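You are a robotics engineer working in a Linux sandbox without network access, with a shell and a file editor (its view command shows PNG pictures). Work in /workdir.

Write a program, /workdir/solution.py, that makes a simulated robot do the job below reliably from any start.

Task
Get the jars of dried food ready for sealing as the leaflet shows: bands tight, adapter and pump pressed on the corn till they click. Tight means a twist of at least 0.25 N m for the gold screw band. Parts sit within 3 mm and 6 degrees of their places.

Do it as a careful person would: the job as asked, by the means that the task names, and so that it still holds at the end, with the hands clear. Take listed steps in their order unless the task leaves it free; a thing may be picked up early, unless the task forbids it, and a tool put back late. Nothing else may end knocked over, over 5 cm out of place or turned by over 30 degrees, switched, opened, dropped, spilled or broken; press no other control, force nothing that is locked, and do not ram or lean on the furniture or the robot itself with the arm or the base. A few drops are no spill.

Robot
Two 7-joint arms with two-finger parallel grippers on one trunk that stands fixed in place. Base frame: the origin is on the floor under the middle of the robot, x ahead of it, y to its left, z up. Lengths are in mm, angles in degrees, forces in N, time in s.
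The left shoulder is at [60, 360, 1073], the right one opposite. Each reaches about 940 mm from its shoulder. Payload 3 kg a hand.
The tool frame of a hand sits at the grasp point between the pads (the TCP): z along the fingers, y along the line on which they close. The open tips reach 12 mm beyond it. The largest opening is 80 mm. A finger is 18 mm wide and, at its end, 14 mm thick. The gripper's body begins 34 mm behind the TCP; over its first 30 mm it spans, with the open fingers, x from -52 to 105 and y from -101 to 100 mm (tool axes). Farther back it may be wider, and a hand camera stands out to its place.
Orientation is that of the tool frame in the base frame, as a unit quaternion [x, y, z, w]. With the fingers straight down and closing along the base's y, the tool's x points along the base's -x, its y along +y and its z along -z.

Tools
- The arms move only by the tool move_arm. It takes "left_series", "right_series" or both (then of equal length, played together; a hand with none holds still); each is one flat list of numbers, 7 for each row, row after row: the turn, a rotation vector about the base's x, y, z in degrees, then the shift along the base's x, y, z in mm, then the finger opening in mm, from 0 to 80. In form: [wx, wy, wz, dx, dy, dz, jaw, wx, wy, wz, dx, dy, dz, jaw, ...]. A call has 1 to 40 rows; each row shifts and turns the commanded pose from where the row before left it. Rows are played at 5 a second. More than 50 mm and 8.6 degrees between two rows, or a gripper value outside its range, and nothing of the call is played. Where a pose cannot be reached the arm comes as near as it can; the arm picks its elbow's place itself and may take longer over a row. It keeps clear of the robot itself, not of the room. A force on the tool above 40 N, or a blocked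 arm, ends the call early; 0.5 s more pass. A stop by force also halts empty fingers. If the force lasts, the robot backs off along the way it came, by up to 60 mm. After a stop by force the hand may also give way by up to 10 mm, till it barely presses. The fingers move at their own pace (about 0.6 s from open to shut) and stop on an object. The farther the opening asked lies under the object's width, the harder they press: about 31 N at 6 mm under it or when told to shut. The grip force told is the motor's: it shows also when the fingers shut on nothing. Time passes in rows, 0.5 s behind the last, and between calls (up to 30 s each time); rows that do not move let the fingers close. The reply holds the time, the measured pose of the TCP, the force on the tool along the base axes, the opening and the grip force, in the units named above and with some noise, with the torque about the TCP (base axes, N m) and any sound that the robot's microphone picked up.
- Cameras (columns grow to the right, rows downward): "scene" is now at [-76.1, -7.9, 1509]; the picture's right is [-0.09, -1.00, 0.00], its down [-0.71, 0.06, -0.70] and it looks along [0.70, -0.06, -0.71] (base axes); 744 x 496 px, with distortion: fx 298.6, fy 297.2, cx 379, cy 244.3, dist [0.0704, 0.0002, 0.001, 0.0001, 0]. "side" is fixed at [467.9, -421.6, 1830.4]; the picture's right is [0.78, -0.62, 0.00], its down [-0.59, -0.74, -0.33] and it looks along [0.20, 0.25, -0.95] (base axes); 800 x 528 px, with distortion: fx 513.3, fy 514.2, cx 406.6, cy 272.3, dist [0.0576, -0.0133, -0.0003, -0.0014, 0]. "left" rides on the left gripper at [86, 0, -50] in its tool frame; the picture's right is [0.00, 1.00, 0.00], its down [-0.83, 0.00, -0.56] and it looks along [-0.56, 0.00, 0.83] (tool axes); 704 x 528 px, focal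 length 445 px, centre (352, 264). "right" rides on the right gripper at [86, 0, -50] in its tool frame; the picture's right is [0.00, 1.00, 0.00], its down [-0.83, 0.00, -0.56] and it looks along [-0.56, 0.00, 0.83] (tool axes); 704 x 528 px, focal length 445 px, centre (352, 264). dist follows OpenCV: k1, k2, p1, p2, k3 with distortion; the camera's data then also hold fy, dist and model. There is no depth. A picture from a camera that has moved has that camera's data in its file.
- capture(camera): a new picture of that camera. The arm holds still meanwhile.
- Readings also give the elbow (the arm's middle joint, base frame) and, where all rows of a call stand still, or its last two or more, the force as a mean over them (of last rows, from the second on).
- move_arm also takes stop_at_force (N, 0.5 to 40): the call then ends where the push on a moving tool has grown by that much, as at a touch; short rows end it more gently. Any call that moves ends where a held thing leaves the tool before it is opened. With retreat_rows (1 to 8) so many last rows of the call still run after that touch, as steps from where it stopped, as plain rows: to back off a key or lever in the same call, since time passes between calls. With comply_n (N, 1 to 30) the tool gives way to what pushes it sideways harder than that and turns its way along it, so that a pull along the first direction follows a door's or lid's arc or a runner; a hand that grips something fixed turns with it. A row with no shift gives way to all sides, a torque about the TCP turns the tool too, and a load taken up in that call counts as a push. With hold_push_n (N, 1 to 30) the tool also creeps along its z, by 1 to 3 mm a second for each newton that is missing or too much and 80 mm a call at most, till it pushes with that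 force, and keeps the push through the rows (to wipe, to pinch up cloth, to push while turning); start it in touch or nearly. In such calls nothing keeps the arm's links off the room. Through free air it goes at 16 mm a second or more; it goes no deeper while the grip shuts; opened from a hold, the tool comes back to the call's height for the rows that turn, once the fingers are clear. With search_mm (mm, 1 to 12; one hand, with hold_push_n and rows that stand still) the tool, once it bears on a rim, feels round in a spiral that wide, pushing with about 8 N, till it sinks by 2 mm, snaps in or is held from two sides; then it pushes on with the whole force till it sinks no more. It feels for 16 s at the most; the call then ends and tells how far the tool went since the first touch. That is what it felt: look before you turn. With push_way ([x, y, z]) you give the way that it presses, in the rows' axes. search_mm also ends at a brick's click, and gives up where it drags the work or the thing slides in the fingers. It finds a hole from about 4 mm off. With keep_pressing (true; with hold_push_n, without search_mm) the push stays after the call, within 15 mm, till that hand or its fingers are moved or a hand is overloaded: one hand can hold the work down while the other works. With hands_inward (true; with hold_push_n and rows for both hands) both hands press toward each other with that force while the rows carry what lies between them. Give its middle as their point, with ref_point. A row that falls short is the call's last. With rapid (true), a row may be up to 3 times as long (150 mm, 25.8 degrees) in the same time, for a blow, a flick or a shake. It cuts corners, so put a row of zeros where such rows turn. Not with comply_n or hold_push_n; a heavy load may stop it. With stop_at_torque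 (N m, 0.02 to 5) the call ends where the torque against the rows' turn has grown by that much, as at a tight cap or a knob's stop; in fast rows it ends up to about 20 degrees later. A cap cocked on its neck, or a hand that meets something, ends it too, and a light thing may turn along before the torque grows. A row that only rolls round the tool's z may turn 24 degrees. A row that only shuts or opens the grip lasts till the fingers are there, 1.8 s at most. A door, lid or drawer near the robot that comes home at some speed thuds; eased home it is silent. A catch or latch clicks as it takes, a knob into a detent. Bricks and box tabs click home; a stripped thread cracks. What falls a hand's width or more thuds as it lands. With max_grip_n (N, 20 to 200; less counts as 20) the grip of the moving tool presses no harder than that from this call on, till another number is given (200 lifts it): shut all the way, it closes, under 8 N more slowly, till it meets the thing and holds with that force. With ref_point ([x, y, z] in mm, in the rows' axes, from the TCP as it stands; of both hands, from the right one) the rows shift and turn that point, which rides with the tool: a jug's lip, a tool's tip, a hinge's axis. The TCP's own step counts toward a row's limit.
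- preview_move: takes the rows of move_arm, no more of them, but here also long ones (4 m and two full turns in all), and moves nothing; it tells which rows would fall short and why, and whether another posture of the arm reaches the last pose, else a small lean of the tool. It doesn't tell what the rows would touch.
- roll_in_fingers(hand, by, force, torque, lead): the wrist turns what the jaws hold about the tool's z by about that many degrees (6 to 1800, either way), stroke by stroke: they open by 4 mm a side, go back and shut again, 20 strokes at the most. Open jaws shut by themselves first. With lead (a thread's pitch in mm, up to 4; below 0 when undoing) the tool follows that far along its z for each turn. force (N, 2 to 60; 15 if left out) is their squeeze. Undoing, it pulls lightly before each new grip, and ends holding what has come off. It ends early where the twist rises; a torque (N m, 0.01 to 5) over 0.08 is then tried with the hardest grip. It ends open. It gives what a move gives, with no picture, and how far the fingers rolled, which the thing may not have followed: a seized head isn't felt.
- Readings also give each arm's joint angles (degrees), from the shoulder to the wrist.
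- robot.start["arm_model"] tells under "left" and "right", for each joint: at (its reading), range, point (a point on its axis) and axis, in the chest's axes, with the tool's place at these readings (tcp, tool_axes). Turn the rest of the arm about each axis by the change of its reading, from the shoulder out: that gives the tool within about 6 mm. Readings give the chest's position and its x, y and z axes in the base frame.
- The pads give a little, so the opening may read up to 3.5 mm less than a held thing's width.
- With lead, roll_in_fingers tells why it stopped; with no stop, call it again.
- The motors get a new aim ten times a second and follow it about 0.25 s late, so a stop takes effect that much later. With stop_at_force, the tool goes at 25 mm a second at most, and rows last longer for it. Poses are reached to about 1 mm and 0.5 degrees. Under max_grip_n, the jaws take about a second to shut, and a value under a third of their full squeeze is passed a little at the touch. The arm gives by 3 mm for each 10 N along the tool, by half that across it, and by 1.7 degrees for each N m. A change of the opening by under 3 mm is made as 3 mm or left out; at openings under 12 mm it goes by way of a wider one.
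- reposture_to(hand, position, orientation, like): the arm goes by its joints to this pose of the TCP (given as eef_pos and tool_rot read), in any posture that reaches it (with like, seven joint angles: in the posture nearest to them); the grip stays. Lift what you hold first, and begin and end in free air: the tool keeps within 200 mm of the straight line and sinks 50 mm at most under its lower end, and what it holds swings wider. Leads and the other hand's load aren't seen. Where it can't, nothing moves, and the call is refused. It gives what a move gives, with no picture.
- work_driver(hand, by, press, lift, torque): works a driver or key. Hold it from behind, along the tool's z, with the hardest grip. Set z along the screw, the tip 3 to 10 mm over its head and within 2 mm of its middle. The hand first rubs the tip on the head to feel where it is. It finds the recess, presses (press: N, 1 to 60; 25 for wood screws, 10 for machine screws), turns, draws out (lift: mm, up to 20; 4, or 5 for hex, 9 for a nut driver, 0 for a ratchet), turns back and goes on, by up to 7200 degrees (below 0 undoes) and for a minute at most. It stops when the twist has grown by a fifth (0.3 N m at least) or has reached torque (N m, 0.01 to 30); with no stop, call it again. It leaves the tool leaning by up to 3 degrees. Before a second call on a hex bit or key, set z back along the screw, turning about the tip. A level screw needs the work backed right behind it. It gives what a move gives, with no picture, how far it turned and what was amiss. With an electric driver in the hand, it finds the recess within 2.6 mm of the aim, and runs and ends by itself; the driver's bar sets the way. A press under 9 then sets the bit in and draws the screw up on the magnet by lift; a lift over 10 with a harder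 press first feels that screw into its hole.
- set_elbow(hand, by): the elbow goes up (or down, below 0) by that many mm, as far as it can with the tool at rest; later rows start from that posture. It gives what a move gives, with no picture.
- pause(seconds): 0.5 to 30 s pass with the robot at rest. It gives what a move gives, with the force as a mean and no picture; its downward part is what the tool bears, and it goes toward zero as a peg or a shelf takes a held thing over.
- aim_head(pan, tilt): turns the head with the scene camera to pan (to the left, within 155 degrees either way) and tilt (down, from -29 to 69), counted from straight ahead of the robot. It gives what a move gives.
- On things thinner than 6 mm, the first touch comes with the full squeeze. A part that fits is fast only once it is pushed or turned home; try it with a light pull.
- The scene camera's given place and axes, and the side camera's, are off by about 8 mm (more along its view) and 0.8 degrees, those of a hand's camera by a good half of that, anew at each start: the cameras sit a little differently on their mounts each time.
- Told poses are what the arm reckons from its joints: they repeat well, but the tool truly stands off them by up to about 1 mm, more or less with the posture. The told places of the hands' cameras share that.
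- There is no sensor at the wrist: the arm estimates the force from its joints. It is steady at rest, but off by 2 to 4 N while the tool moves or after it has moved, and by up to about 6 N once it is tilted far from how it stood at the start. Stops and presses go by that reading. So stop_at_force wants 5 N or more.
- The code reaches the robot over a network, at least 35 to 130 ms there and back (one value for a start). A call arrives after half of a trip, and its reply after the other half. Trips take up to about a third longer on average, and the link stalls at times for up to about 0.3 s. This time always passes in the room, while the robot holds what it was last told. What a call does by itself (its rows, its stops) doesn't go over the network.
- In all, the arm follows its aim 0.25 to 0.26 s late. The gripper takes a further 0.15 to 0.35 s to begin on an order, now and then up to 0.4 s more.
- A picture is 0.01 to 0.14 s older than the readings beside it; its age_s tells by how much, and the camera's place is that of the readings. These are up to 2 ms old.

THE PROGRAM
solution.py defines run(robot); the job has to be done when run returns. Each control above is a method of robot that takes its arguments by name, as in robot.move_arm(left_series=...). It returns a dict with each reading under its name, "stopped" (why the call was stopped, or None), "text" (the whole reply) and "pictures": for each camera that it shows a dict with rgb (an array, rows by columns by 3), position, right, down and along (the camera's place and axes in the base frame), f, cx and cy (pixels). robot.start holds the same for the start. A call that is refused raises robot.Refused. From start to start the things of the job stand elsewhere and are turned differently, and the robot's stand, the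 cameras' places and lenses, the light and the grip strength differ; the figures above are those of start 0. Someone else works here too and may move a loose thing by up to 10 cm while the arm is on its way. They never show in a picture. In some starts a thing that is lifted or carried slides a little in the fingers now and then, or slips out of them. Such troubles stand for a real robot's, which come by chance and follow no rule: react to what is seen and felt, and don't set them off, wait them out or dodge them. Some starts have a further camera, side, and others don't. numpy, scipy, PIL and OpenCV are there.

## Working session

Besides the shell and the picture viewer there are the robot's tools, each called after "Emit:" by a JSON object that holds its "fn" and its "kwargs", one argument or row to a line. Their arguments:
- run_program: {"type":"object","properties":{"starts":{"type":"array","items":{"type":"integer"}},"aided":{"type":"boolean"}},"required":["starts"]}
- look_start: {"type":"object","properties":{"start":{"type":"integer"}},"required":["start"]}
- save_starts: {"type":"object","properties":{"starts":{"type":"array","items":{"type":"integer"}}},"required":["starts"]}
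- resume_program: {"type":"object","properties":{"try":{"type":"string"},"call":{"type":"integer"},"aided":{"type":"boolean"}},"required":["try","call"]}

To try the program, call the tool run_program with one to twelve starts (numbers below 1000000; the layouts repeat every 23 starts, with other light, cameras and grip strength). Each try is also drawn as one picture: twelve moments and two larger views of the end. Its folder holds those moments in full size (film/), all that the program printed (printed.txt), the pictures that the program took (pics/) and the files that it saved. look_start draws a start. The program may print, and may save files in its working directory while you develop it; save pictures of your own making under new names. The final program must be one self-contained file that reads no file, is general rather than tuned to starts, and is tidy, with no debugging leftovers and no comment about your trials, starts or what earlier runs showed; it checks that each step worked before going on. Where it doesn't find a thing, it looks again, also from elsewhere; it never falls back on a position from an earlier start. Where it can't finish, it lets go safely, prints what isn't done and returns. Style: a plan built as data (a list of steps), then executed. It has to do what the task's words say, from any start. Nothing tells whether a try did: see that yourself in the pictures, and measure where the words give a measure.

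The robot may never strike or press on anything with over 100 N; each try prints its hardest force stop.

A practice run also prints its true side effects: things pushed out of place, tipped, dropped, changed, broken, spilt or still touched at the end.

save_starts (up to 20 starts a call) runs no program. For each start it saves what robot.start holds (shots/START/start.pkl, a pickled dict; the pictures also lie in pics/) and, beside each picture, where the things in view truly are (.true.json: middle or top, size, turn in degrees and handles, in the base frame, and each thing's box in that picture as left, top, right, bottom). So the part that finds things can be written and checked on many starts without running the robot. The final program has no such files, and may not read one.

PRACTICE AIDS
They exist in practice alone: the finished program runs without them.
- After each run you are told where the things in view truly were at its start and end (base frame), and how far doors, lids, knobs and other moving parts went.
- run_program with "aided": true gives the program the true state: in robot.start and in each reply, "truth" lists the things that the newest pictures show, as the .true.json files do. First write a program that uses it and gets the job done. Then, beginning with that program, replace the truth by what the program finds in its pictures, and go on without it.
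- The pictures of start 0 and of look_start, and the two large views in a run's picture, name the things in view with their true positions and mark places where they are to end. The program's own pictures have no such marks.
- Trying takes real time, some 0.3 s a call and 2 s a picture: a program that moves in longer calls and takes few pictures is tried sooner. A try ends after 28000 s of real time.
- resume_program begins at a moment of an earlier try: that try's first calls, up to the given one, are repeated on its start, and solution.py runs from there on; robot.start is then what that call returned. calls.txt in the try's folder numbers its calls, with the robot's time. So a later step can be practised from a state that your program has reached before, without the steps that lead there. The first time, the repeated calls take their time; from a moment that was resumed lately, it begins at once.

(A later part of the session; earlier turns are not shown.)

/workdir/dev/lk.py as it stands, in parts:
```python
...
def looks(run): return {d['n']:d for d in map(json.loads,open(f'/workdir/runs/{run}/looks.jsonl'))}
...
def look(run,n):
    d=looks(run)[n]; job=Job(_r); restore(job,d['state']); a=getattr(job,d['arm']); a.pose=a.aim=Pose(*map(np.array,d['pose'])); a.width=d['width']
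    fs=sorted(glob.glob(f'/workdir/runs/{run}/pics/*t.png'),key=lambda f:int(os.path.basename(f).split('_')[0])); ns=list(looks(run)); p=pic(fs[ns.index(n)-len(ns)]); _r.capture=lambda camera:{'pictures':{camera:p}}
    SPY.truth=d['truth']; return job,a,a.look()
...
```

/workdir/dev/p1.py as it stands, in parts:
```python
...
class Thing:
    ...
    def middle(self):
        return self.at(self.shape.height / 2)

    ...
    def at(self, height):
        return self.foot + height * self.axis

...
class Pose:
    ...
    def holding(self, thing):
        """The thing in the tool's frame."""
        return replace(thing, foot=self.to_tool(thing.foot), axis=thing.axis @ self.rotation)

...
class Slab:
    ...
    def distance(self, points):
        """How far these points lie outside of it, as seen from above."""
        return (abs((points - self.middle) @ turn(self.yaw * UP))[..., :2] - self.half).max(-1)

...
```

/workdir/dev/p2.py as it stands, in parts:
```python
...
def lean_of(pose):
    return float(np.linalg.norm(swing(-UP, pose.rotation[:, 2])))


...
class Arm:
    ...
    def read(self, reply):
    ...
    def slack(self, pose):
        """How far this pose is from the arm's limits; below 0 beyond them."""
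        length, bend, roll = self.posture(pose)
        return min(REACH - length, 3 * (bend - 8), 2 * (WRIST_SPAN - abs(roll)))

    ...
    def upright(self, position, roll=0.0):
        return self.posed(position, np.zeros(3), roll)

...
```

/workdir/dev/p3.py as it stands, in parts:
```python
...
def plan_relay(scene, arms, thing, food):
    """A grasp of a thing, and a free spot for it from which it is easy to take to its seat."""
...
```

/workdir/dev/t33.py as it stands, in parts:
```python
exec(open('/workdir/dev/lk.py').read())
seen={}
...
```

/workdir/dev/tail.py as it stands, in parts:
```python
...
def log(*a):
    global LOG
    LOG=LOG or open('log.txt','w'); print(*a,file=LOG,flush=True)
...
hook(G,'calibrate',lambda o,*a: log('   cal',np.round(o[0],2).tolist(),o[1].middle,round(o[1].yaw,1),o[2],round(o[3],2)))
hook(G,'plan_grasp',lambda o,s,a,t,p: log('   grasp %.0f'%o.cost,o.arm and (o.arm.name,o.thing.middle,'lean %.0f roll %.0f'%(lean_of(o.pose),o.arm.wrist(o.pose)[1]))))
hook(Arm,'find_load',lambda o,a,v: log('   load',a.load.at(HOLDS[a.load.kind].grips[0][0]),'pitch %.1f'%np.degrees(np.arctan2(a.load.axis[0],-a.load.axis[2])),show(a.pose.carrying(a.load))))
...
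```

```bash
cd /workdir && awk '/ #32[2-9] /,/ #340 /' runs/078_start32/log.txt | cut -c1-200 | head -50; grep -n "==" runs/078_start32/log.txt | sed -n 14,24p
```

```text
 #322 647s l move14 [ 530.2  467.2 1039.9] F [ 0 -1  0] Tz 0.07 w 55.9 j3 2 ey 365 
 #323 649s r move10 [ 687.9 -358.9  828.7] F [-1  0  0] Tz -0.14 w 80.1 j3 -6 ey -336 
 #324 LOOK right
   sight band [ 684.  -371.9  751.2] tilt 0.7@-7 e0.94 c1.00 err [-1.   1.1 -1.8] moved [ 0.9 -1.3 -1.7]
 #325 653s r move16 stop_at_force=8 [ 685.3 -371.4  761.8] F [0 0 1] Tz -0.06 w 80.1 j3 -5 ey -340 
 #326 655s r move2 max_grip_n=200 [ 685.4 -371.3  762.1] F [0 0 0] Tz -0.08 w 71.0 j3 -5 ey -340 
 #327 656s r move2 max_grip_n=200 [ 685.4 -371.3  762.1] F [0 0 1] Tz -0.07 w 71.0 j3 -5 ey -340 
 #328 662s r move27 [754.8  65.  937.8] F [ 0 -1  0] Tz -0.08 w 71.0 j3 24 ey -233 
 #329 LOOK right
   load [ 0.7 -0.4  8.3] pitch 10.5 band [756.4  66.4 929.2] tilt 0.4@24 e0.86 c0.80 err [-1.6  0.4  1.2]
   sight lid [770.2  76.  857.2] tilt 0.0@-76 e0.91 c0.83 err [-1.8 -0.   0.2] moved [-2.4  0.1 -0. ]
   sight lid [770.2  76.  857.2] tilt 0.0@-76 e0.91 c0.83 err [-1.8 -0.   0.2] moved [-2.4  0.1 -0. ]
 #330 664s r move4 [768.8  73.9 882.5] F [-1  0  0] Tz 0.02 w 71.0 j3 23 ey -218 
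 #331 665s r move3 stop_at_force=6 [768.8  74.2 875.5] F [0 0 1] Tz -0.05 w 70.7 j3 23 ey -218 row 3 (right): TOUCH as was asked; the command
 #332 666s r move2 [767.8  74.5 877.9] F [-1 -1  1] Tz -0.10 w 70.7 j3 23 ey -215 
 #333 667s r move2 stop_at_force=6 [768.8  74.5 874.4] F [-1 -2  6] Tz -0.15 w 70.7 j3 22 ey -214 
 #334 668s r move2 [767.4  73.8 874.4] F [ 1 -1  4] Tz -0.12 w 70.7 j3 23 ey -217 
 #335 669s r move2 stop_at_force=6 [767.7  73.8 868.9] F [-1 -1  2] Tz -0.15 w 70.7 j3 23 ey -217 
 #336 LOOK right
   load [ 6.1 -1.1  8.2] pitch 6.4 band [773.6  78.5 861.4] tilt 3.9@-146 e0.58 c0.06 err [2.6 3.5 1.4]
 #337 670s r move2 stop_at_force=8 [769.3  73.3 866.5] F [ 1 -2 -2] Tz -0.14 w 70.2 j3 13 ey -191 
 #338 LOOK right
   load [ 1.7 -0.7  9.1] pitch 7.8 band [771.4  75.1 857.2] tilt 1.1@60 e0.63 c0.08 err [-1.6  0.1  0.2]
 #339 672s r move2 [769.1  73.5 866.4] F [-1 -1 -1] Tz -0.12 w 80.1 j3 13 ey -191 
 #340 674s r move4 [762.   71.1 932.5] F [-1  0  2] Tz -0.25 w 80.1 j3 15 ey -202 
324:== lay a lid on the peas (call 212)
343:== lay a lid on the corn (call 224)
362:== lay a lid on the carrots (call 236)
382:== lay a lid on the beets (call 249)
402:== screw a band on the peas (call 262)
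472:== screw a band on the carrots (call 321)
529:== screw a band on the beets (call 366)
600:== press the adapter on the corn (call 425)
627:== press the pump into the adapter (call 445)
651:== push the trays back (call 462)
652:== take the hands clear (call 462)
```

```bash
cd /workdir && awk '/== press the pump/,0' runs/087_start41/log.txt | grep -v "sight\|LOOK\|move[0-9]* \[" | cut -c1-200 | head -90
```

```text
== press the pump into the adapter (call 392)
   grasp inf None
   grasp 102 ('left', array([695.7, 172.9, 764.6]), 'lean 45 roll 151')
   grasp inf None
   grasp 104 ('right', array([ 824. , -325.7,  764.6]), 'lean 35 roll -166')
   grasp inf None
 #395 779s l move6 stop_at_force=6 [743.6 235.1 756. ] F [ 1 -3  4] Tz -0.09 w 50.4 j3 6 ey 326 row 6 (left): TOUCH as was asked; the commande
 #396 783s l move20 hold_push_n=12 [664.5 234.6 756.1] F [ 3 -3 12] Tz -0.24 w 50.1 j3 6 ey 329 
   tray [668.  233.6 751. ] 10 0.63
   survey left False stan1.2 pump1.1[929.  277.3 760.2]@-80
 #410 818s l move4 stop_at_force=5 [911.4 266.5 774. ] F [ 0 -2  2] Tz -0.11 w 66.0 j3 7 ey 328 
 #411 821s l move11 stop_at_force=15 [876.7 261.4 787.9] F [ 1 -2 -2] Tz -0.31 w 66.0 j3 6 ey 334 
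   tray [668.  233.6 751. ] 10 0.63
   survey left False stan1.2 pump1.1[912.8 274.1 760.2]@-80
 #423 856s l move4 stop_at_force=5 [903.3 264.4 779.6] F [ 0 -2  2] Tz -0.05 w 48.0 j3 6 ey 326 
 #424 858s l move11 stop_at_force=15 [869.6 258.1 794.5] F [ 0 -2  0] Tz -0.29 w 48.0 j3 5 ey 330 
   tray [668.  233.6 751. ] 10 0.63
   survey left False stan1.2 pump1.1[893.9 271.2 760.2]@-80
 #436 894s l move4 stop_at_force=5 [883.  261.  783.5] F [-1 -2  2] Tz -0.17 w 54.0 j3 5 ey 322 
 #437 896s l move11 stop_at_force=15 [850.8 255.9 798. ] F [ 0 -1  1] Tz -0.23 w 54.0 j3 4 ey 326 
   tray [668.  233.6 751. ] 10 0.62
   survey left False stan1.2 pump1.1[877.9 268.7 760.2]@-80
 #449 929s l move4 stop_at_force=5 [875.2 260.9 783. ] F [-1 -2  3] Tz -0.08 w 36.3 j3 1 ey 320 
 #450 932s l move11 stop_at_force=15 [843.6 255.9 798.7] F [-1 -2  0] Tz -0.27 w 36.3 j3 1 ey 319 
   tray [668.  233.6 751. ] 10 0.62
   survey left False stan1.2 pump1.1[862.6 266.1 760.2]@-81
   grasp inf None
   grasp 101 ('left', array([617.6, 173.9, 764.6]), 'lean 45 roll 90')
   grasp inf None
   grasp 104 ('right', array([ 824. , -325.7,  764.6]), 'lean 35 roll -166')
   grasp inf None
   !! TROUBLE the pump is out of reach
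   holder [696. -84. 759.] 0 0.25
   holder_under [695.4 -83.1 759. ] -0.3 4
   tray [668.  234.9 751. ] 10 0.61
   survey left False stan1.2 pump1.1[862.5 266.3 760.2]@-81
   tray [ 744.  -375.1  751. ] 0 0.88
   survey right False 
   grasp inf None
   grasp 101 ('left', array([617.6, 175.2, 764.6]), 'lean 45 roll 90')
   grasp inf None
   grasp 104 ('right', array([ 824. , -325.1,  764.6]), 'lean 35 roll -166')
   grasp inf None
   !! TROUBLE the pump is out of reach
   holder [696. -84. 759.] 0 0.25
   holder_under [695.4 -83.  759. ] -0.3 4
   tray [668. 235. 751.] 10 0.62
   survey left False stan1.2 pump1.1[862.6 266.4 760.2]@-81
   tray [ 744. -375.  751.] 0 0.87
   survey right False 
   grasp inf None
   grasp 101 ('left', array([617.6, 175.3, 764.6]), 'lean 45 roll 90')
   grasp inf None
   grasp 104 ('right', array([ 824. , -325. ,  764.6]), 'lean 35 roll -166')
   grasp inf None
   !! TROUBLE the pump is out of reach
   holder [696. -84. 759.] 0 0.26
   holder_under [695.4 -83.2 759. ] -0.3 4
   tray [668.  234.8 751. ] 10 0.62
   survey left False stan1.2 pump1.1[862.5 266.1 760.2]@-81
   tray [ 744.  -375.2  751. ] 0 0.88
   survey right False 
   grasp inf None
   grasp 101 ('left', array([617.6, 175.1, 764.6]), 'lean 45 roll 90')
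   grasp inf None
   grasp 104 ('right', array([ 824. , -325.2,  764.6]), 'lean 35 roll -166')
   grasp inf None
   !! TROUBLE the pump is out of reach
   holder [696. -84. 759.] 0 0.25
   holder_under [695.5 -83.3 759. ] -0.3 4
 #525 1175s r repo0 [ 530.3 -523.7 1039.9] F [2 0 2] Tz 0.02 w 52.5 j3 3 ey -372 
   tray [668.  234.7 751. ] 10 0.62
   survey left False stan1.2 pump1.1[862.8 266.4 760.2]@-81
 #536 1201s l repo0 [ 530.1  356.7 1039.9] F [ 1 -2  1] Tz -0.34 w 79.8 j3 0 ey 360 
   tray [ 744.  -375.3  751. ] 0 0.88
   survey right False 
   grasp inf None
   grasp 101 ('left', array([617.6, 175.1, 764.6]), 'lean 45 roll 90')
   grasp inf None
   grasp 104 ('right', array([ 824. , -325.3,  764.6]), 'lean 35 roll -166')
   grasp inf None
   !! TROUBLE the pump is out of reach
   holder [696. -84. 759.] 0 0.25
   holder_under [695.5 -83.2 759. ] -0.3 4
   tray [668.  234.8 751. ] 10 0.63
   survey left False stan1.2 pump1.0[863.7 266.2 760.2]@-81
   tray [ 744.  -375.2  751. ] 0 0.88
   survey right False 
   grasp inf None
   grasp 101 ('left', array([617.6, 175.2, 764.6]), 'lean 45 roll 90')
```

```bash
cd /workdir && cat dev/lk.py | head -50; cat dev/t35.py | head -5; awk '/== press the pump/,0' runs/087_start136/log.txt | grep -v "sight\|LOOK\|move[0-9]* \[" | cut -c1-200 | head -70
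```

```text
"""replays the looks of a run offline"""
import json,glob,sys,time,os
exec(''.join(open(f'/workdir/dev/p{i}.py').read() for i in (1,2,3,4)))
np.set_printoptions(precision=1,suppress=True,linewidth=170)
_t=open('/workdir/dev/tail.py').read(); exec(_t[_t.index('KIND='):_t.index('class Spy')]); exec(_t[_t.index('def T2'):_t.index('def hook')])
class O: pass
SPY=O()
def pic(f):
    d=json.load(open(f[:-4]+'.json')); d={k:(np.array(v) if isinstance(v,list) else v) for k,v in d.items()}; d['rgb']=cv2.imread(f)[:,:,::-1].copy(); return d
def looks(run): return {d['n']:d for d in map(json.loads,open(f'/workdir/runs/{run}/looks.jsonl'))}
import pickle; _r=O(); _r.start=pickle.load(open('/workdir/shots/0/start.pkl','rb')); _r.start['pictures']={k:{'rgb':np.full((9,9,3),99,np.uint8)} for k in ('left','right')}
def look(run,n):
    d=looks(run)[n]; job=Job(_r); restore(job,d['state']); a=getattr(job,d['arm']); a.pose=a.aim=Pose(*map(np.array,d['pose'])); a.width=d['width']
    fs=sorted(glob.glob(f'/workdir/runs/{run}/pics/*t.png'),key=lambda f:int(os.path.basename(f).split('_')[0])); ns=list(looks(run)); p=pic(fs[ns.index(n)-len(ns)]); _r.capture=lambda camera:{'pictures':{camera:p}}
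    SPY.truth=d['truth']; return job,a,a.look()
def true(kind,near):
    c=min((np.array(q['centre']) for q in SPY.truth if KIND.get(q['name'],'pump' if 'pump' in q['name'] else '')==kind),key=lambda c:np.linalg.norm(c-near))
    return Thing(kind,c-SHAPES[kind].height/2*UP)
def draw(v,things=(),im=None,col=(255,0,255)):
    im=v.rgb[:,:,::-1].copy() if im is None else im
    for t in things:
        for p in v.project(outline(v,t)[0] if isinstance(t,Thing) else t.skin()): cv2.circle(im,(int(round(p[0])),int(round(p[1]))),1,col,-1)
    return im
def tile(ims,cols,sc=1,out='/workdir/dev/a.png'):
    ims=[cv2.resize(i,None,fx=sc,fy=sc,interpolation=cv2.INTER_AREA if sc<1 else cv2.INTER_CUBIC) for i in ims]
    while len(ims)%cols: ims.append(ims[0]*0)
    cv2.imwrite(out,np.vstack([np.hstack(ims[i:i+cols]) for i in range(0,len(ims),cols)]))
import sys,glob,json,numpy as np
R=[]
for run in sorted(sum([glob.glob(f'/workdir/runs/{p}*') for p in sys.argv[1:]],[])):
    H={}
    for d in map(json.loads,open(run+'/looks.jsonl')):
== press the pump into the adapter (call 405)
   grasp inf None
   grasp 100 ('left', array([624. , 184.8, 764.6]), 'lean 35 roll 33')
   grasp inf None
   grasp 103 ('right', array([ 770.2, -372.4,  764.6]), 'lean 36 roll 71')
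   grasp inf None
 #408 845s l move7 stop_at_force=6 [693.8 184.7 756.1] F [-2  1  6] Tz 0.15 w 50.4 j3 10 ey 316 
 #409 850s l move20 hold_push_n=12 [615.  184.6 756.2] F [ 2  1 10] Tz 0.02 w 50.0 j3 10 ey 318 
   tray [634.  186.8 751. ] 0 0.68
   survey left False stan1.2 lid1.0 pump1.1[949.5 280.1 760.2]@-89
 #423 886s l move7 stop_at_force=6 [634.3 187.  756.2] F [1 1 4] Tz 0.27 w 50.0 j3 10 ey 318 row 7 (left): TOUCH as was asked; the commande
 #424 888s l move8 hold_push_n=12 [616.7 184.9 756.2] F [ 5 -1 12] Tz 0.16 w 49.7 j3 10 ey 318 
   tray [622.  184.8 751. ] 0 0.65
   survey left False stan1.2 lid1.0 pump1.1[949.3 280.3 760.2]@-89
 #438 922s l move4 stop_at_force=5 [935.3 271.5 775.4] F [-1 -1  4] Tz 0.25 w 42.0 j3 10 ey 339 
 #439 925s l move11 stop_at_force=15 [896.4 270.5 787.5] F [ 1 -1  3] Tz 0.16 w 42.0 j3 5 ey 347 
   tray [622.  184.8 751. ] 0 0.66
   survey left False stan1.2 lid1.0 pump1.1[932.  280.2 760.2]@-89
 #451 958s l move4 stop_at_force=5 [913.4 271.6 773.8] F [-1 -2  2] Tz 0.23 w 66.1 j3 9 ey 335 
 #452 961s l move11 stop_at_force=15 [877.9 271.6 787.2] F [0 0 2] Tz 0.04 w 66.1 j3 8 ey 345 
   tray [622.  184.8 751. ] 0 0.65
   survey left False stan1.2 lid1.0 pump1.1[915.5 280.1 760.2]@-88
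 #464 994s l move4 stop_at_force=5 [904.4 271.6 778.1] F [ 0 -1  3] Tz 0.17 w 47.9 j3 8 ey 333 
 #465 997s l move11 stop_at_force=15 [869.4 271.  791.9] F [ 1 -2  3] Tz 0.05 w 47.9 j3 8 ey 342 
   tray [622.  184.8 751. ] 0 0.66
   survey left False stan1.2 lid1.0 pump1.1[897.1 279.5 760.2]@-89
 #477 1030s l move4 stop_at_force=5 [884.4 271.4 781.9] F [-2 -2  3] Tz 0.28 w 53.9 j3 6 ey 330 
 #478 1033s l move11 stop_at_force=15 [851.4 271.  796.6] F [-1 -2  2] Tz 0.08 w 53.9 j3 6 ey 337 
   tray [622.  184.8 751. ] 0 0.66
   survey left False stan1.2 lid1.0 pump1.1[881.4 278.6 760.2]@-89
 #490 1066s l move4 stop_at_force=5 [877.8 271.2 784.2] F [ 0 -1  2] Tz 0.07 w 36.0 j3 4 ey 330 
 #491 1069s l move11 stop_at_force=15 [844.6 270.9 798.2] F [ 0 -2  1] Tz 0.09 w 36.0 j3 4 ey 334 
   tray [622.  184.8 751. ] 0 0.66
   survey left False stan1.2 lid1.0 pump1.2[866.8 278.7 760.2]@-89
   grasp inf None
   grasp 100 ('left', array([562. , 184.8, 764.6]), 'lean 45 roll 63')
   grasp 27 ('left', array([866.8, 278.7, 760.2]), 'lean 10 roll -36')
   grasp 103 ('right', array([ 770.2, -372.4,  764.6]), 'lean 36 roll 71')
   grasp inf None
 #504 1111s l move15 stop_at_force=8 [864.5 249.  763.8] F [ 0 -2  2] Tz 0.05 w 50.0 j3 2 ey 318 
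 #505 1113s l move2 max_grip_n=200 [864.4 249.1 763.6] F [ 0 -2  2] Tz 0.05 w 38.8 j3 2 ey 318 
 #506 1114s l move2 max_grip_n=200 [864.4 249.1 763.6] F [ 0 -2  2] Tz 0.04 w 38.8 j3 2 ey 318 
 #508 1121s l move4 stop_at_force=6 [593.  184.8 768.2] F [-1 -3  2] Tz 0.05 w 38.8 j3 -7 ey 258 row 4 (left): TOUCH as was asked; the commande
   grasp 100 ('left', array([562. , 184.8, 764.6]), 'lean 45 roll 63')
 #513 1132s l move15 stop_at_force=8 [596.2 183.3 766.6] F [ 0 -1  0] Tz -0.04 w 50.0 j3 -7 ey 265 
 #514 1135s l move2 max_grip_n=200 [596.1 183.4 766.5] F [0 0 0] Tz -0.05 w 39.2 j3 -7 ey 265 
 #515 1136s l move2 max_grip_n=200 [596.1 183.4 766.5] F [0 0 0] Tz -0.05 w 39.2 j3 -7 ey 265 
   load [2.7 0.2 2.8] pitch -44.1 pump [ 615.2 -176.4  950.2] tilt 0.8@100 e1.06 c0.67 
 #519 1145s l move3 stop_at_force=6 [ 614.8 -178.9  966.2] F [-1 -1  1] Tz 0.24 w 39.2 j3 22 ey 230 
 #520 1147s l move8 hold_push_n=20 [ 613.7 -177.3  965.1] F [-2  0 18] Tz 0.27 w 39.2 j3 22 ey 233 
 #523 1151s l move8 hold_push_n=25 [ 613.5 -176.7  964.1] F [ 0  0 24] Tz 0.19 w 39.2 j3 23 ey 235  heard: snap
== push the trays back (call 529)
 #532 1167s l move6 stop_at_force=6 [621.8 185.  756.1] F [-1 -1  3] Tz 0.12 w 50.0 j3 7 ey 308 row 6 (left): TOUCH as was asked; the commande
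 #533 1171s l move18 hold_push_n=12 [692.9 185.7 756.1] F [-2  1 12] Tz 0.00 w 50.0 j3 7 ey 309 
   tray [662.  178.8 751. ] 0 0.82
   survey left False lid1.0 stan1.2
 #547 1206s l move6 stop_at_force=6 [663.1 178.3 756.1] F [ 0 -2  3] Tz 0.16 w 50.0 j3 8 ey 306 row 6 (left): TOUCH as was asked; the commande
 #548 1208s l move10 hold_push_n=12 [694.1 183.8 756.1] F [-5 -1 12] Tz 0.06 w 50.0 j3 8 ey 310 
   tray [676.  180.8 751. ] 1 0.9
   survey left False stan1.1 lid1.0
 #562 1242s l move7 stop_at_force=6 [676.3 181.4 756.2] F [-2  0  5] Tz 0.08 w 50.0 j3 8 ey 308 
 #563 1244s l move7 hold_push_n=12 [693.4 185.4 756. ] F [-3 -1 13] Tz 0.08 w 50.0 j3 8 ey 309 
   tray [686.  182.8 751. ] 1 0.9
   survey left False stan1.1 lid1.1
   !! TROUBLE the tray does not slide
   holder [ 664. -116.  759.] 4 0.29
   holder_under [ 664.8 -117.2  759. ] 4.9 4
   tray [686.  182.8 751. ] 1 0.9
   survey left False stan1.1 lid1.0
   tray [ 692.  -425.2  751. ] 2 0.8
```

```bash
cd /workdir && grep -n -B4 -A3 "hold_push_n=12" runs/087_start31/log.txt | cut -c1-230 | head -60; grep -c . runs/087_start31/log.txt; grep -h "above 40\|40 N" runs/0[4-8]*/log.txt | cut -c1-200 | head
```

```text
566-   grasp inf None
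567- #399 761s r move14 [ 529.8 -466.  1040.2] F [-2  2  2] Tz 0.15 w 52.2 j3 -8 ey -374 
568- #400 764s l move12 [646.5 284.1 781.7] F [0 0 0] Tz -0.01 w 50.3 j3 -4 ey 316 
569- #401 766s l move7 stop_at_force=6 [646.4 283.9 756.2] F [-1 -1  1] Tz 0.06 w 50.0 j3 -3 ey 313 row 7 (left): TOUCH as was asked; the commande
570: #402 771s l move20 hold_push_n=12 [567.5 284.8 755.9] F [ 1  0 12] Tz 0.09 w 50.0 j3 -2 ey 317 
571- #403 772s l move1 [567.5 285.3 755.9] F [ 0 -1  0] Tz 0.02 w 50.3 j3 -2 ey 317 row 1 (left): the force on the tool passed its
572- #404 773s l move2 [568.  285.4 759.5] F [ 0  1 -1] Tz -0.08 w 50.3 j3 -2 ey 317 
573- #405 774s l move2 [567.9 285.5 759.5] F [ 0  1 -1] Tz -0.09 w 79.9 j3 -2 ey 317 
--
667-== push the trays back (call 482)
668- #483 982s l move17 [ 529.5  413.2 1040.1] F [0 0 1] Tz -0.03 w 50.3 j3 -1 ey 364 
669- #484 985s l move12 [565.5 284.9 781.7] F [1 1 1] Tz 0.08 w 50.3 j3 4 ey 340 
670- #485 988s l move7 stop_at_force=6 [566.3 285.  756. ] F [0 0 2] Tz -0.18 w 50.3 j3 3 ey 339 row 7 (left): TOUCH as was asked; the commande
671: #486 992s l move20 hold_push_n=12 [644.  285.7 755.9] F [-6  1 14] Tz -0.02 w 50.0 j3 4 ey 342 
672- #487 993s l move1 [644.9 286.7 755.9] F [-2  2  9] Tz -0.11 w 50.0 j3 4 ey 342 
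673- #488 994s l move2 [644.7 286.2 755.9] F [-1  1  2] Tz -0.02 w 50.3 j3 4 ey 342 
674- #489 995s l move2 [645.5 285.4 755.8] F [0 0 0] Tz -0.05 w 79.9 j3 4 ey 342 
687
```

```bash
cd /workdir && cat > dev/t41.py <<'E'
exec(open('/workdir/dev/lk.py').read())
L=looks('087_start41'); n=[k for k in L if k>465][0]
job,a,v=look('087_start41',n); sc=job.scene
pump=[t for t in sc.loose if t.kind=='pump']
if not pump:
    for k in L:
        if k>455:
            job,a,v=look('087_start41',k); sc=job.scene; pump=[t for t in sc.loose if t.kind=='pump']
            if pump: break
pump=pump[0]; print(pump.middle,[t.middle for t in sc.trays])
ti=[i for i,t in enumerate(sc.trays) if t.middle[1]>0][0]; t0=sc.trays[ti]
for tx in (668,620):
  sc.trays[ti]=replace(t0,middle=np.array([tx,*t0.middle[1:]]))
  for x in (830,845,860,875,890,905,920):
    p=replace(pump,foot=pump.foot+[x-pump.middle[0],0,0]); sc.loose=[t for t in sc.loose if t.kind!='pump']+[p]
    g,spot=plan_relay(sc,job.arms,p,'corn')
    print(tx,x,'gap %.0f slack %.0f'%(sc.trays[ti].distance(p.middle),job.left.slack(job.left.upright(p.middle))),'cost %.0f'%g.cost,g.arm and ('lean %.0f'%lean_of(g.pose),g.pose.holding(p).at(50)),flush=True)
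E
time python dev/t41.py
```

```text
[862.6 266.1 760.2] [array([ 744. , -375.7,  751. ]), array([668. , 233.6, 751. ])]
668 830 gap -1 slack 16 cost 54 ('lean 0', array([10., -0.,  3.]))
668 845 gap 14 slack 1 cost 69 ('lean 10', array([30., -0.,  8.]))
668 860 gap 29 slack -13 cost inf None
668 875 gap 43 slack -28 cost 88 ('lean 23', array([29. ,  0. ,  0.2]))
668 890 gap 58 slack -43 cost 85 ('lean 23', array([29. ,  0. ,  0.2]))
668 905 gap 73 slack -58 cost 98 ('lean 20', array([-20.,  -0.,   8.]))
668 920 gap 88 slack -72 cost inf None
620 830 gap 46 slack 16 cost 65 ('lean 0', array([10., -0.,  3.]))
620 845 gap 61 slack 1 cost 51 ('lean 10', array([30., -0.,  8.]))
620 860 gap 76 slack -13 cost 37 ('lean 10', array([30.,  0.,  3.]))
620 875 gap 91 slack -28 cost 66 ('lean 17', array([-29. ,   0. ,   0.2]))
620 890 gap 106 slack -43 cost 90 ('lean 23', array([-29. ,   0. ,   0.2]))
620 905 gap 120 slack -58 cost 99 ('lean 20', array([-20.,  -0.,   8.]))
620 920 gap 135 slack -72 cost inf None
real	1m42.868s
user	1m41.300s
sys	0m1.200s
```

```bash
cd /workdir && cat > dev/t42.py <<'E'
import sys,glob,re,numpy as np
R=[]
for run in sorted(sum([glob.glob(f'/workdir/runs/{p}*/log.txt') for p in sys.argv[1:]],[])):
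    L=open(run).read().splitlines()
    for i,l in enumerate(L):
        if 'hold_push_n=24' in l and 'row ' not in l:
            j=i
            while 'twist (' not in L[j]: j+=1
            tz=lambda l: float(re.search(r'Tz (\S+)',l).group(1))
            F=lambda l: np.array(re.search(r'F \[(.*?)\]',l).group(1).split(),float)
            k=[q for q in range(i,j) if re.search(r'w (79|80)\.',L[q])][0]
            b=int(re.search(r'24, (\d+)',L[j]).group(1))
            R.append((tz(l),tz(L[i-1]),tz(L[i+1]),tz(L[i+2]),tz(L[k]),b,np.hypot(*(F(l)-F(L[k]))[:2]),(F(l)-F(L[k]))[2]))
R=np.array(R); print(len(R)); T,B,M1,M2,A,b,lat,dn=R.T
for n,v in dict(raw=T,before=T-B,after=T-A,mean=T-(A+B)/2,m1=T-M1,m2=T-M2,m1a=M1-A,w=T-.75*A-.25*B).items(): print(n,'%.3f +- %.3f min %.2f'%(v.mean(),v.std(),v.min()))
X=np.c_[B,A,lat,dn,np.ones(len(T))]; c=np.linalg.lstsq(X,T,rcond=None)[0]; print(c.round(3),(T-X@c).std())
X=np.c_[B,A,np.ones(len(T))]; c=np.linalg.lstsq(X,T,rcond=None)[0]; print(c.round(3),(T-X@c).std())
print(np.sort((T-A).round(2))); print(np.sort((T-(A+B)/2).round(2)))
print([(k,(b==k).sum(),(T-A)[b==k].mean().round(2),lat[b==k].mean().round(1)) for k in set(b)])
E
python dev/t42.py 077 078 087
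```

```text
75
raw 0.473 +- 0.153 min 0.08
before 0.422 +- 0.146 min 0.10
after 0.476 +- 0.124 min 0.22
mean 0.449 +- 0.127 min 0.21
m1 0.252 +- 0.101 min 0.05
m2 0.442 +- 0.121 min 0.18
m1a 0.224 +- 0.130 min -0.04
w 0.463 +- 0.123 min 0.21
[ 0.058  0.819  0.027 -0.001  0.23 ] 0.09380989851165056
[0.1   0.774 0.47 ] 0.12221890371734456
[0.22 0.26 0.27 0.3  0.3  0.3  0.31 0.32 0.32 0.33 0.34 0.35 0.35 0.36
 0.36 0.38 0.38 0.38 0.39 0.39 0.4  0.41 0.41 0.41 0.42 0.43 0.43 0.43
 0.43 0.43 0.44 0.44 0.44 0.44 0.45 0.45 0.46 0.46 0.47 0.48 0.49 0.49
 0.49 0.5  0.51 0.51 0.52 0.52 0.53 0.53 0.53 0.53 0.53 0.54 0.54 0.54
 0.54 0.55 0.55 0.55 0.56 0.56 0.58 0.61 0.61 0.61 0.62 0.63 0.64 0.66
 0.67 0.73 0.76 0.77 0.85]
[0.21 0.22 0.22 0.24 0.24 0.24 0.26 0.26 0.26 0.3  0.3  0.32 0.33 0.34
 0.34 0.34 0.34 0.36 0.37 0.38 0.38 0.38 0.38 0.38 0.39 0.39 0.39 0.4
 0.41 0.41 0.41 0.42 0.42 0.44 0.44 0.45 0.46 0.46 0.46 0.46 0.46 0.48
 0.48 0.48 0.48 0.48 0.49 0.49 0.49 0.5  0.5  0.5  0.5  0.52 0.52 0.52
 0.52 0.52 0.53 0.54 0.55 0.57 0.58 0.58 0.6  0.6  0.6  0.62 0.63 0.64
 0.64 0.66 0.68 0.74 0.8 ]
[(np.float64(8.0), np.int64(4), np.float64(0.44), np.float64(8.7)), (np.float64(10.0), np.int64(1), np.float64(0.53), np.float64(13.5)), (np.float64(6.0), np.int64(58), np.float64(0.48), np.float64(9.9)), (np.float64(7.0), np.int64(12), np.float64(0.46), np.float64(8.8))]
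```

```bash
cd /workdir && cat dev/x17.py; cat dev/x13.py | head -50; cat dev/ed.py; python - <<'E'
import json
d=[json.loads(l) for l in open('/workdir/runs/087_start41/looks.jsonl')]
print([t for t in d[-1]['truth']][:3])
E
head -c 900 shots/0/pics/*right.true.json
```

```text
OUT=open('exp.jsonl','w')
def state():
    T=SPY.truth; j=[t for t in T if t['name'].endswith('dried corn')][0]
    g=lambda w:[np.subtract(t['centre'],j['centre']).tolist()+[t.get('tilt')] for t in T if w in t['name'] and apart(t['centre'],j['centre'])<45]
    return dict(ab=g('absorber'),lid=g('lid'))
def experiment(job,food):
    for k in range(32):
        h=(-3,1,2,3.5)[k%4]
        if job.is_on('lid',food): job.lift_lid(food)
        arm,pose=job.bring('lid',food); a=state()
        touched=arm.feel(6,pose.shifted(h*UP)); z=arm.pose.position[2]-pose.position[2]
        job.leave(arm,food,OPEN); place=job.scene.seat(food)
        lid=sight(arm.look(),place); b=state()
        print(json.dumps(dict(h=h,z=z,touched=bool(touched),a=a,b=b,off=lid and arm.pose.to_tool(lid.foot)[:2]-arm.pose.to_tool(place.foot)[:2]),default=lambda x:np.asarray(x).tolist()),file=OUT,flush=True)
        if not lid:
            arm.set_jaws(HOLDS["lid"].width + 7); arm.feel(20, pose.shifted(-12 * UP)); arm.release(OPEN)
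PLAN[5:]=[s for s in PLAN[5:13] if 'corn' in s.title]+[Step('cycles',experiment,('corn',))]
ATTEMPTS=3

OUT=open('exp.jsonl','w')
def note(food):
    T=SPY.r.capture(camera='right').get('truth') or []
    j=[t for t in T if t['name'].endswith('dried '+food)][0]; o=[t for t in T if 'absorber' in t['name'] and apart(t['centre'],j['centre'])<35]
    return dict(jar=j['centre'],yaw=j.get('yaw'),tilt=j.get('tilt'),ab=o[0]['centre'] if o else None,aby=o[0].get('yaw') if o else None)
def experiment(job,food):
    arm=job.right; rng=np.random.default_rng(); R={}
    def rec(look=True):
        o=SPY.last; R['ph'].append(dict(F=o['right_contact_force'],T=o['right_wrist_torque'],p=o['right_eef_pos'],q=o['right_tool_rot'],w=o['right_gripper_width'],t=note(food) if look else None))
    jar=note(food)['jar']
    for k in range(36):
        mode=k%3; dz=rng.uniform(-3,4); tilt=np.append(rng.normal(0,1.2,2),0); R=dict(mode=mode,dz=dz,tilt=tilt,ph=[])
        p=np.array([*(jar[:2]+rng.normal(0,.5,2)),889.5+dz]); pose=arm.upright(p).turned(tilt,p); arm.jaw=52
        arm.move(pose.backed(8),pose); rec(False); arm.set_jaws(0,max_grip_n=200); rec()
        out=0.11*20*unit(at_height(arm.aim.position-arm.shoulder,0))
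        arm.play([arm.aim.shifted(-out*min(1,r/3)) for r in range(1,9)],hold_push_n=20,push_way=[0,0,-1]); rec(False)
        share=.4 if mode==1 else 1
        arm.play(arm.path(arm.aim,arm.aim.shifted(share*(10*UP+.85*out)),3))
        if mode==2: arm.set_jaws(0,max_grip_n=20)
        rec(); arm.set_jaws(52); rec(); jar=R['ph'][-1]['t']['jar']
        arm.play(arm.path(arm.aim,arm.aim.backed(12))); arm.aim=arm.pose
        print(json.dumps(R,default=lambda x:np.asarray(x).tolist()),file=OUT,flush=True)
PLAN[5:]=[s for s in PLAN[5:-1] if 'corn' in s.title]+[Step('cycles',experiment,('corn',))]
def sub(f,a,b,count=1):
    f='/workdir/dev/'+f; p=open(f).read(); assert a in p,(f,a[:60]); open(f,'w').write(p.replace(a,b) if count==0 else p.replace(a,b,count))
def between(f,a,z,b):
    """replaces from a up to (not including) z"""
    f='/workdir/dev/'+f; p=open(f).read(); i=p.index(a); j=p.index(z,i+1) if z else len(p); open(f,'w').write(p[:i]+b+p[j:])
[{'name': 'jar holder', 'centre': [692.0, -83.0, 758.0], 'size': [224.0, 230.0, 37.0], 'yaw': -90.0, 'tilt': 0}, {'name': 'jar of dried corn', 'centre': [638.0, -140.0, 808.0], 'size': [73.0, 73.0, 98.0], 'yaw': -48.0, 'tilt': 0}, {'name': 'oxygen absorber', 'centre': [752.0, -27.0, 835.0], 'size': [36.0, 36.0, 16.0], 'yaw': -179.0, 'tilt': 0}]
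{"time_s": 0.0, "things": [{"name": "jar holder", "centre": [724.0, -129.0, 758.0], "size": [224.0, 230.0, 37.0], "yaw": -1.0, "tilt": 0, "foot_top_z": [740.0, 777.0], "box": [399, 266, 634, 420]}, {"name": "jar of dried corn", "centre": [591.0, 85.0, 793.0], "size": [73.0, 73.0, 98.0], "yaw": -90.0, "tilt": 0, "foot_top_z": [744.0, 842.0], "box": [694, 243, 704, 280]}, {"name": "oxygen absorber", "centre": [580.0, 290.0, 752.0], "size": [36.0, 36.0, 16.0], "yaw": -90.0, "tilt": 0, "foot_top_z": [744.0, 760.0]}, {"name": "gold jar lid", "centre": [591.0, -325.0, 758.0], "size": [68.0, 68.0, 3.0], "yaw": -90.0, "tilt": 0, "foot_top_z": [756.0, 759.0], "box": [303, 229, 369, 285]}, {"name": "jar of dried peas", "centre": [571.0, 185.0, 793.0], "size": [73.0, 73.0, 98.0], "yaw": -165.0, "tilt": 0, "foot_top_z": [744.0, 842.0]}, {"name": "oxygen absorber", "centre": [668.0, 317.0, 752.0], "s
```

```bash
cd /workdir && cat runs/*/printed.txt | grep -v "^The jars" | sed 's/ on the [a-z]*:/:/; s/[0-9]\+/N/g' | sort | uniq -c | sort -rn | head -50; ls runs | sed 's/_.*//' | sort -u | tr '\n' ' '
```

```text
     44 press the pump into the adapter: the pump is out of reach
     20 Not to be seen: lid
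     19 lay a lid: no lid is to be seen
     18 screw a band: the right arm fell short
     16 nN N:N,N N:N,N N:N,N open:N,N shut:N,N off:N,N
     16 Not to be seen: band
     14 screw a band: the band is not to be seen on the jar
     14 screw a band: the band does not go down to its seat
     11 screw a band: the fingers met something on their way in
     11 bring the holder within reach: the fingers met something on their way in
      9 lay a lid: the lid is not to be seen on the jar
      8 take the hands clear: there is no room to set the band down
      8 screw a band: the lid is not where it should be
      8 press the pump into the adapter: the fingers met something on their way in
      8 press the pump into the adapter: the adapter is not where it should be
      8 lay an absorber: the part is no longer where it was
      8 lay an absorber: the jaws shut to N mm instead of N mm
      7 stand the corn in the holder: the corn slipped out of the fingers
      7 jar lifted N
      7 ['jar holder', 'jar of dried corn', 'oxygen absorber', 'gold jar lid', 'jar of dried peas', 'oxygen absorber', 'gold jar lid', 'jar of dried carrots', 'oxygen absorber', 'gold jar lid', 'jar of dried beets', 'oxygen absorber', 'gold jar lid', 'gold screw band', 'gold screw band', 'gold screw band']
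      7 Not done: press the pump into the adapter
      6 stand the corn in the holder: the jaws shut to N mm instead of N mm
      6 press the pump into the adapter: the pump slipped out of the fingers
      6 bring the holder within reach: the jaws shut to N mm instead of N mm
      6   truth [('arrots', [N.N, -N.N, N.N], -N.N, N), ('w band', [N.N, -N.N, N.N], -N.N, N), ('w band', [N.N, -N.N, N.N], -N.N, N), ('w band', [N.N, -N.N, N.N], -N.N, N)]
      5 press the adapter: the adapter slipped out of the fingers
      5    [('ar lid', [N.N, -N.N, N.N], -N.N, N)]
      4 turn N.N -N.N Fz N.N Tz N.N N.N [] [('lder', [N.N, -N.N, N.N], -N.N), (' lid', [N.N, -N.N, N.N], N.N), ('rber', [N.N, -N.N, N.N], -N.N), ('rots', [N.N, -N.N, N.N], -N.N), ('band', [N.N, -N.N, N.N], -N.N)]
      4 take the hands clear: the left arm was stopped: stopped in row N (left hand): the arm was blocked (forearm on something outside); the commanded pose is now the measured one
      4 stand the corn in the holder: the corn is not to be seen where it was
      4 stand the carrots in the holder: the left arm fell short
      4 screw a band: the band jammed before it was home
      4 screw a band: the band is not to be seen where it was
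      4    []
      3 turn N.N N.N Fz N.N Tz N.N N.N [] [('lder', [N.N, -N.N, N.N], -N.N), (' lid', [N.N, -N.N, N.N], N.N), ('rber', [N.N, -N.N, N.N], -N.N), ('rots', [N.N, -N.N, N.N], -N.N), ('band', [N.N, -N.N, N.N], N.N)]
      3 stand the peas in the holder: the peas slipped out of the fingers
      3 stand the peas in the holder: the peas is not to be seen where it was
      3 stand the peas in the holder: the jaws shut to N mm instead of N mm
      3 stand the carrots in the holder: the fingers met something on their way in
      3 stand the beets in the holder: the jaws shut to N mm instead of N mm
      3 screw a band: the band is no longer where it was
      3 screw a band: the band does not get tight
      3 press the pump into the adapter: the pump is no longer where it was
      3 no grip N
      3 lid [ N.N -N.N  N.N] N.N N.N
      3 left_gripper_width: N.N
      3 left_eef_pos: [N.N, N.N, N.N]
      3 lay an absorber: the absorber is out of reach
      3 lay a lid: the lid slipped out of the fingers
      3 lay a lid: the lid does not sit in its place
003 004 005 006 007 008 009 010 011 012 013 014 015 016 017 018 019 020 021 022 023 024 025 026 027 028 029 030 031 032 033 034 035 036 037 038 039 040 041 042 043 044 045 046 047 048 049 050 051 052 053 054 055 056 057 058 059 060 061 062 063 064 065 066 067 068 069 070 071 072 073 074 075 076 077 078 079 080 081 082 083 084 085 086 087 
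```

```bash
cd /workdir && grep -h "   band band" runs/0{5,7,8}*/log.txt | python -c "
import sys,re,numpy as np,collections
z=[]
for l in sys.stdin:
    m=re.search(r'band \[(.*?)\] tilt (\S+)@.*?e(\S+) c.*err \[(.*?)\]',l)
    if m:
        p=np.array(m.group(1).split(),float); e=np.array(m.group(4).split(),float); z.append((round(p[2],1),round(p[2]-e[2]),round(float(m.group(2)))>5))
print(sorted(collections.Counter(z).items()))"
```

```text
[((np.float64(851.5), 852, False), 106), ((np.float64(851.5), 856, False), 4), ((np.float64(856.3), 856, False), 110)]
```

```bash
cd /workdir && grep -l "jammed" runs/*/printed.txt; grep -l "does not get tight" runs/*/printed.txt; for r in $(grep -l "jammed" runs/*/printed.txt | tail -2); do d=$(dirname $r); grep -B32 -m1 "jammed" $d/log.txt | grep -v "LOOK" | cut -c1-170; echo; done
```

```text
runs/024_start1/printed.txt
runs/029_start22/printed.txt
runs/024_start0/printed.txt
runs/024_start1/printed.txt
   sight band [ 580.6 -102.4  851.5] tilt 0.0@150 e0.76 c0.11 err [ 0.6 -1.4 -0.5] moved [ 0.7 -0.8 -0. ]
 #369 766s r move13 [ 579.2 -101.3  920.4] F [ 0 -1 -1] Tz -0.02 w 80.1 j3 -7 ey -274 
 #370 769s r move15 stop_at_force=8 [ 580.  -101.9  855.8] F [ 0 -3  0] Tz 0.06 w 80.1 j3 -8 ey -252 
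 #371 771s r move2 max_grip_n=200 [ 580.1 -101.9  855.8] F [ 0 -3  0] Tz 0.08 w 70.8 j3 -8 ey -252 
 #372 772s r move2 max_grip_n=200 [ 580.2 -101.9  855.8] F [ 0 -3  0] Tz 0.05 w 70.8 j3 -8 ey -252 
 #373 779s r move25 hold_push_n=23 stop_at_torque=0.38 [ 580.1 -101.9  853.1] F [ 4 -1 23] Tz 0.44 w 70.5 j3 -25 ey -218 
 #374 781s r move4 [ 580.  -101.9  853.1] F [5 0 2] Tz 0.08 w 70.5 j3 -25 ey -218 
 #375 782s r move2 [ 578.8 -101.4  852.7] F [ 2  0 -2] Tz 0.02 w 80.1 j3 -25 ey -217 
 #376 783s r move4 [ 578.5 -101.8  917.5] F [ 1 -1 -2] Tz 0.08 w 80.1 j3 -28 ey -244 
   sight band [ 580.4 -102.6  851.5] tilt 0.0@1 e0.78 c0.11 err [ 0.4 -0.6 -0.5] moved [ 0.5 -1.  -0. ]
 #378 786s r move13 [ 579.8 -101.8  920.1] F [2 0 0] Tz -0.09 w 80.1 j3 -12 ey -268 
 #379 790s r move15 stop_at_force=8 [ 580.  -102.1  855.9] F [ 2 -1  2] Tz 0.05 w 80.1 j3 -12 ey -244 
 #380 792s r move2 max_grip_n=200 [ 579.8 -101.9  855.9] F [ 2 -1  2] Tz 0.06 w 71.1 j3 -12 ey -244 
 #381 793s r move2 max_grip_n=200 [ 579.8 -101.9  855.9] F [ 2 -1  2] Tz 0.07 w 71.1 j3 -12 ey -244 
 #382 795s r move25 hold_push_n=26 stop_at_torque=0.38 [ 580.4 -101.6  853.1] F [ 0 -3  0] Tz 0.08 w 71.1 j3 -14 ey -240 row 10 (right): the torque grew by the amount 
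 #383 797s r move2 [ 580.4 -101.6  853. ] F [ 1 -2 -2] Tz 0.04 w 80.1 j3 -14 ey -240 
 #384 798s r move4 [ 580.4 -102.   917.8] F [ 0 -1 -3] Tz -0.32 w 80.1 j3 -16 ey -262 
 #385 800s r move2 [ 580.5 -102.   917.7] F [ 0 -1 -3] Tz -0.32 w 56.1 j3 -16 ey -262 
 #386 802s r move11 stop_at_force=5 [ 580.8 -101.7  881.5] F [1 0 0] Tz -0.03 w 56.1 j3 -10 ey -258 row 10 (right): TOUCH as was asked; the comman
 #387 803s r move2 [ 580.3 -101.4  936.8] F [ 2  0 -2] Tz 0.04 w 56.1 j3 -9 ey -276 
   sight band [ 580.2 -102.1  851.5] tilt 0.0@65 e0.74 c0.11 err [ 0.2 -1.1 -0.5] moved [ 0.3 -0.5 -0. ]
 #389 805s r move3 [ 579.5 -101.8  921.5] F [1 0 0] Tz 0.00 w 80.1 j3 -6 ey -276 
 #390 808s r move15 stop_at_force=8 [ 580.3 -101.3  856.6] F [ 0 -1  1] Tz 0.05 w 80.1 j3 -5 ey -259 
 #391 810s r move2 max_grip_n=200 [ 579.9 -101.1  856.9] F [ 0 -1  0] Tz 0.02 w 70.8 j3 -5 ey -258 
 #392 811s r move2 max_grip_n=200 [ 579.9 -101.2  856.9] F [ 0 -1  0] Tz 0.03 w 70.8 j3 -5 ey -258 
 #393 817s r move25 hold_push_n=8 stop_at_torque=0.38 [ 580.3 -100.9  855.4] F [0 1 9] Tz 0.02 w 70.5 j3 14 ey -297 
 #394 818s r move2 [ 580.3 -101.2  855.4] F [0 1 2] Tz 0.03 w 70.5 j3 14 ey -297 
 #395 819s r move2 [ 579.8 -102.1  854.9] F [ 0 -1 -1] Tz 0.03 w 80.1 j3 14 ey -297 
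 #396 821s r move4 [ 579.2 -102.4  920. ] F [ 0 -3 -1] Tz -0.11 w 80.1 j3 16 ey -307 
   !! TROUBLE the band jammed before it was home

 #321 682s r move2 max_grip_n=200 [ 709.8 -206.2  860.8] F [-1  1  4] Tz -0.04 w 70.5 j3 25 ey -363 
 #322 682s r move2 max_grip_n=200 [ 709.8 -206.2  860.8] F [-1  1  4] Tz -0.03 w 70.5 j3 25 ey -363 
 #323 690s r move32 hold_push_n=8 stop_at_torque=0.75 [ 709.7 -206.6  856.4] F [0 1 8] Tz -0.08 w 70.5 j3 -17 ey -258 
 #324 691s r move2 [ 709.3 -206.4  856.5] F [-1  0  3] Tz -0.05 w 70.5 j3 -17 ey -258 
 #325 692s r move2 [ 709.2 -206.4  856.5] F [-2  2  3] Tz -0.06 w 80.1 j3 -17 ey -258 
 #326 694s r move4 [ 709.5 -206.5  921.3] F [1 2 1] Tz -0.33 w 80.1 j3 -19 ey -267 
   twist ('carrots', 240, 8) -0.04
   sight band [ 709.6 -206.9  851.5] tilt 0.0@118 e0.81 c0.11 err [ 0.6 -0.9 -0.5] moved [ 0.3 -0.7  0. ]
 #328 698s r move19 [ 709.4 -206.4  921.2] F [-1  0  0] Tz -0.17 w 80.1 j3 7 ey -321 
 #329 702s r move15 stop_at_force=8 [ 709.2 -206.3  856.8] F [-2  1  3] Tz -0.09 w 80.1 j3 5 ey -315 
 #330 703s r move2 max_grip_n=200 [ 709.  -206.3  856.8] F [-1  1  2] Tz -0.10 w 71.1 j3 5 ey -315 
 #331 704s r move2 max_grip_n=200 [ 709.  -206.3  856.8] F [-1  1  2] Tz -0.10 w 71.1 j3 5 ey -315 
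 #332 711s r move32 hold_push_n=24 stop_at_torque=0.75 [ 707.6 -205.   854.3] F [  5 -10  28] Tz 0.41 w 70.5 j3 -5 ey -287 
 #333 713s r move5 [ 708.7 -205.2  854.4] F [-3 -2 10] Tz -0.09 w 70.5 j3 -5 ey -288 
 #334 715s r move2 [ 708.5 -205.1  854.3] F [-1 -2  1] Tz -0.13 w 80.1 j3 -5 ey -287 
 #335 716s r move4 [ 708.3 -205.1  915.1] F [ 0 -1 -2] Tz -0.11 w 80.1 j3 -5 ey -294 
   twist ('carrots', 60, 24, 8) 0.53
 #336 718s r move2 [ 708.3 -205.1  915.7] F [ 0  0 -1] Tz -0.09 w 56.1 j3 -5 ey -295 
 #337 720s r move11 stop_at_force=5 [ 708.2 -206.1  895.6] F [ 0 -1  1] Tz -0.10 w 56.1 j3 -3 ey -297 row 7 (right): TOUCH as was asked; the command
 #338 721s r move3 [ 708.8 -206.2  936.7] F [0 0 2] Tz -0.30 w 56.1 j3 0 ey -307 
   sight band [ 708.  -205.5  851.5] tilt 0.0@72 e0.77 c0.11 err [-0.  -0.5 -0.5] moved [-1.3  0.8 -0. ]
 #340 723s r move7 [ 709.3 -206.3  920.4] F [0 2 4] Tz -0.13 w 80.1 j3 -7 ey -290 
 #341 727s r move15 stop_at_force=8 [ 709.2 -206.7  855.8] F [-2  0  2] Tz -0.16 w 80.1 j3 -6 ey -285 
 #342 728s r move2 max_grip_n=200 [ 709.2 -206.4  855.9] F [-1  1  2] Tz -0.16 w 71.4 j3 -6 ey -285 
 #343 730s r move2 max_grip_n=200 [ 709.2 -206.4  855.9] F [-1  1  2] Tz -0.16 w 71.4 j3 -6 ey -285 
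 #344 736s r move32 hold_push_n=24 stop_at_torque=0.75 [ 707.3 -203.7  855.2] F [ 6 -4 25] Tz -0.12 w 71.4 j3 12 ey -333 
 #345 738s r move5 [ 708.5 -204.3  854.8] F [-4  3  6] Tz -0.22 w 71.4 j3 13 ey -333 
 #346 740s r move2 [ 708.5 -204.3  854.8] F [-2  1  1] Tz -0.16 w 80.1 j3 13 ey -334 
 #347 741s r move4 [ 708.3 -206.2  916.3] F [ 0  1 -2] Tz -0.22 w 80.1 j3 14 ey -336 
   twist ('carrots', -100, 24, 8) 0.04
   !! TROUBLE the band jammed before it was home
```

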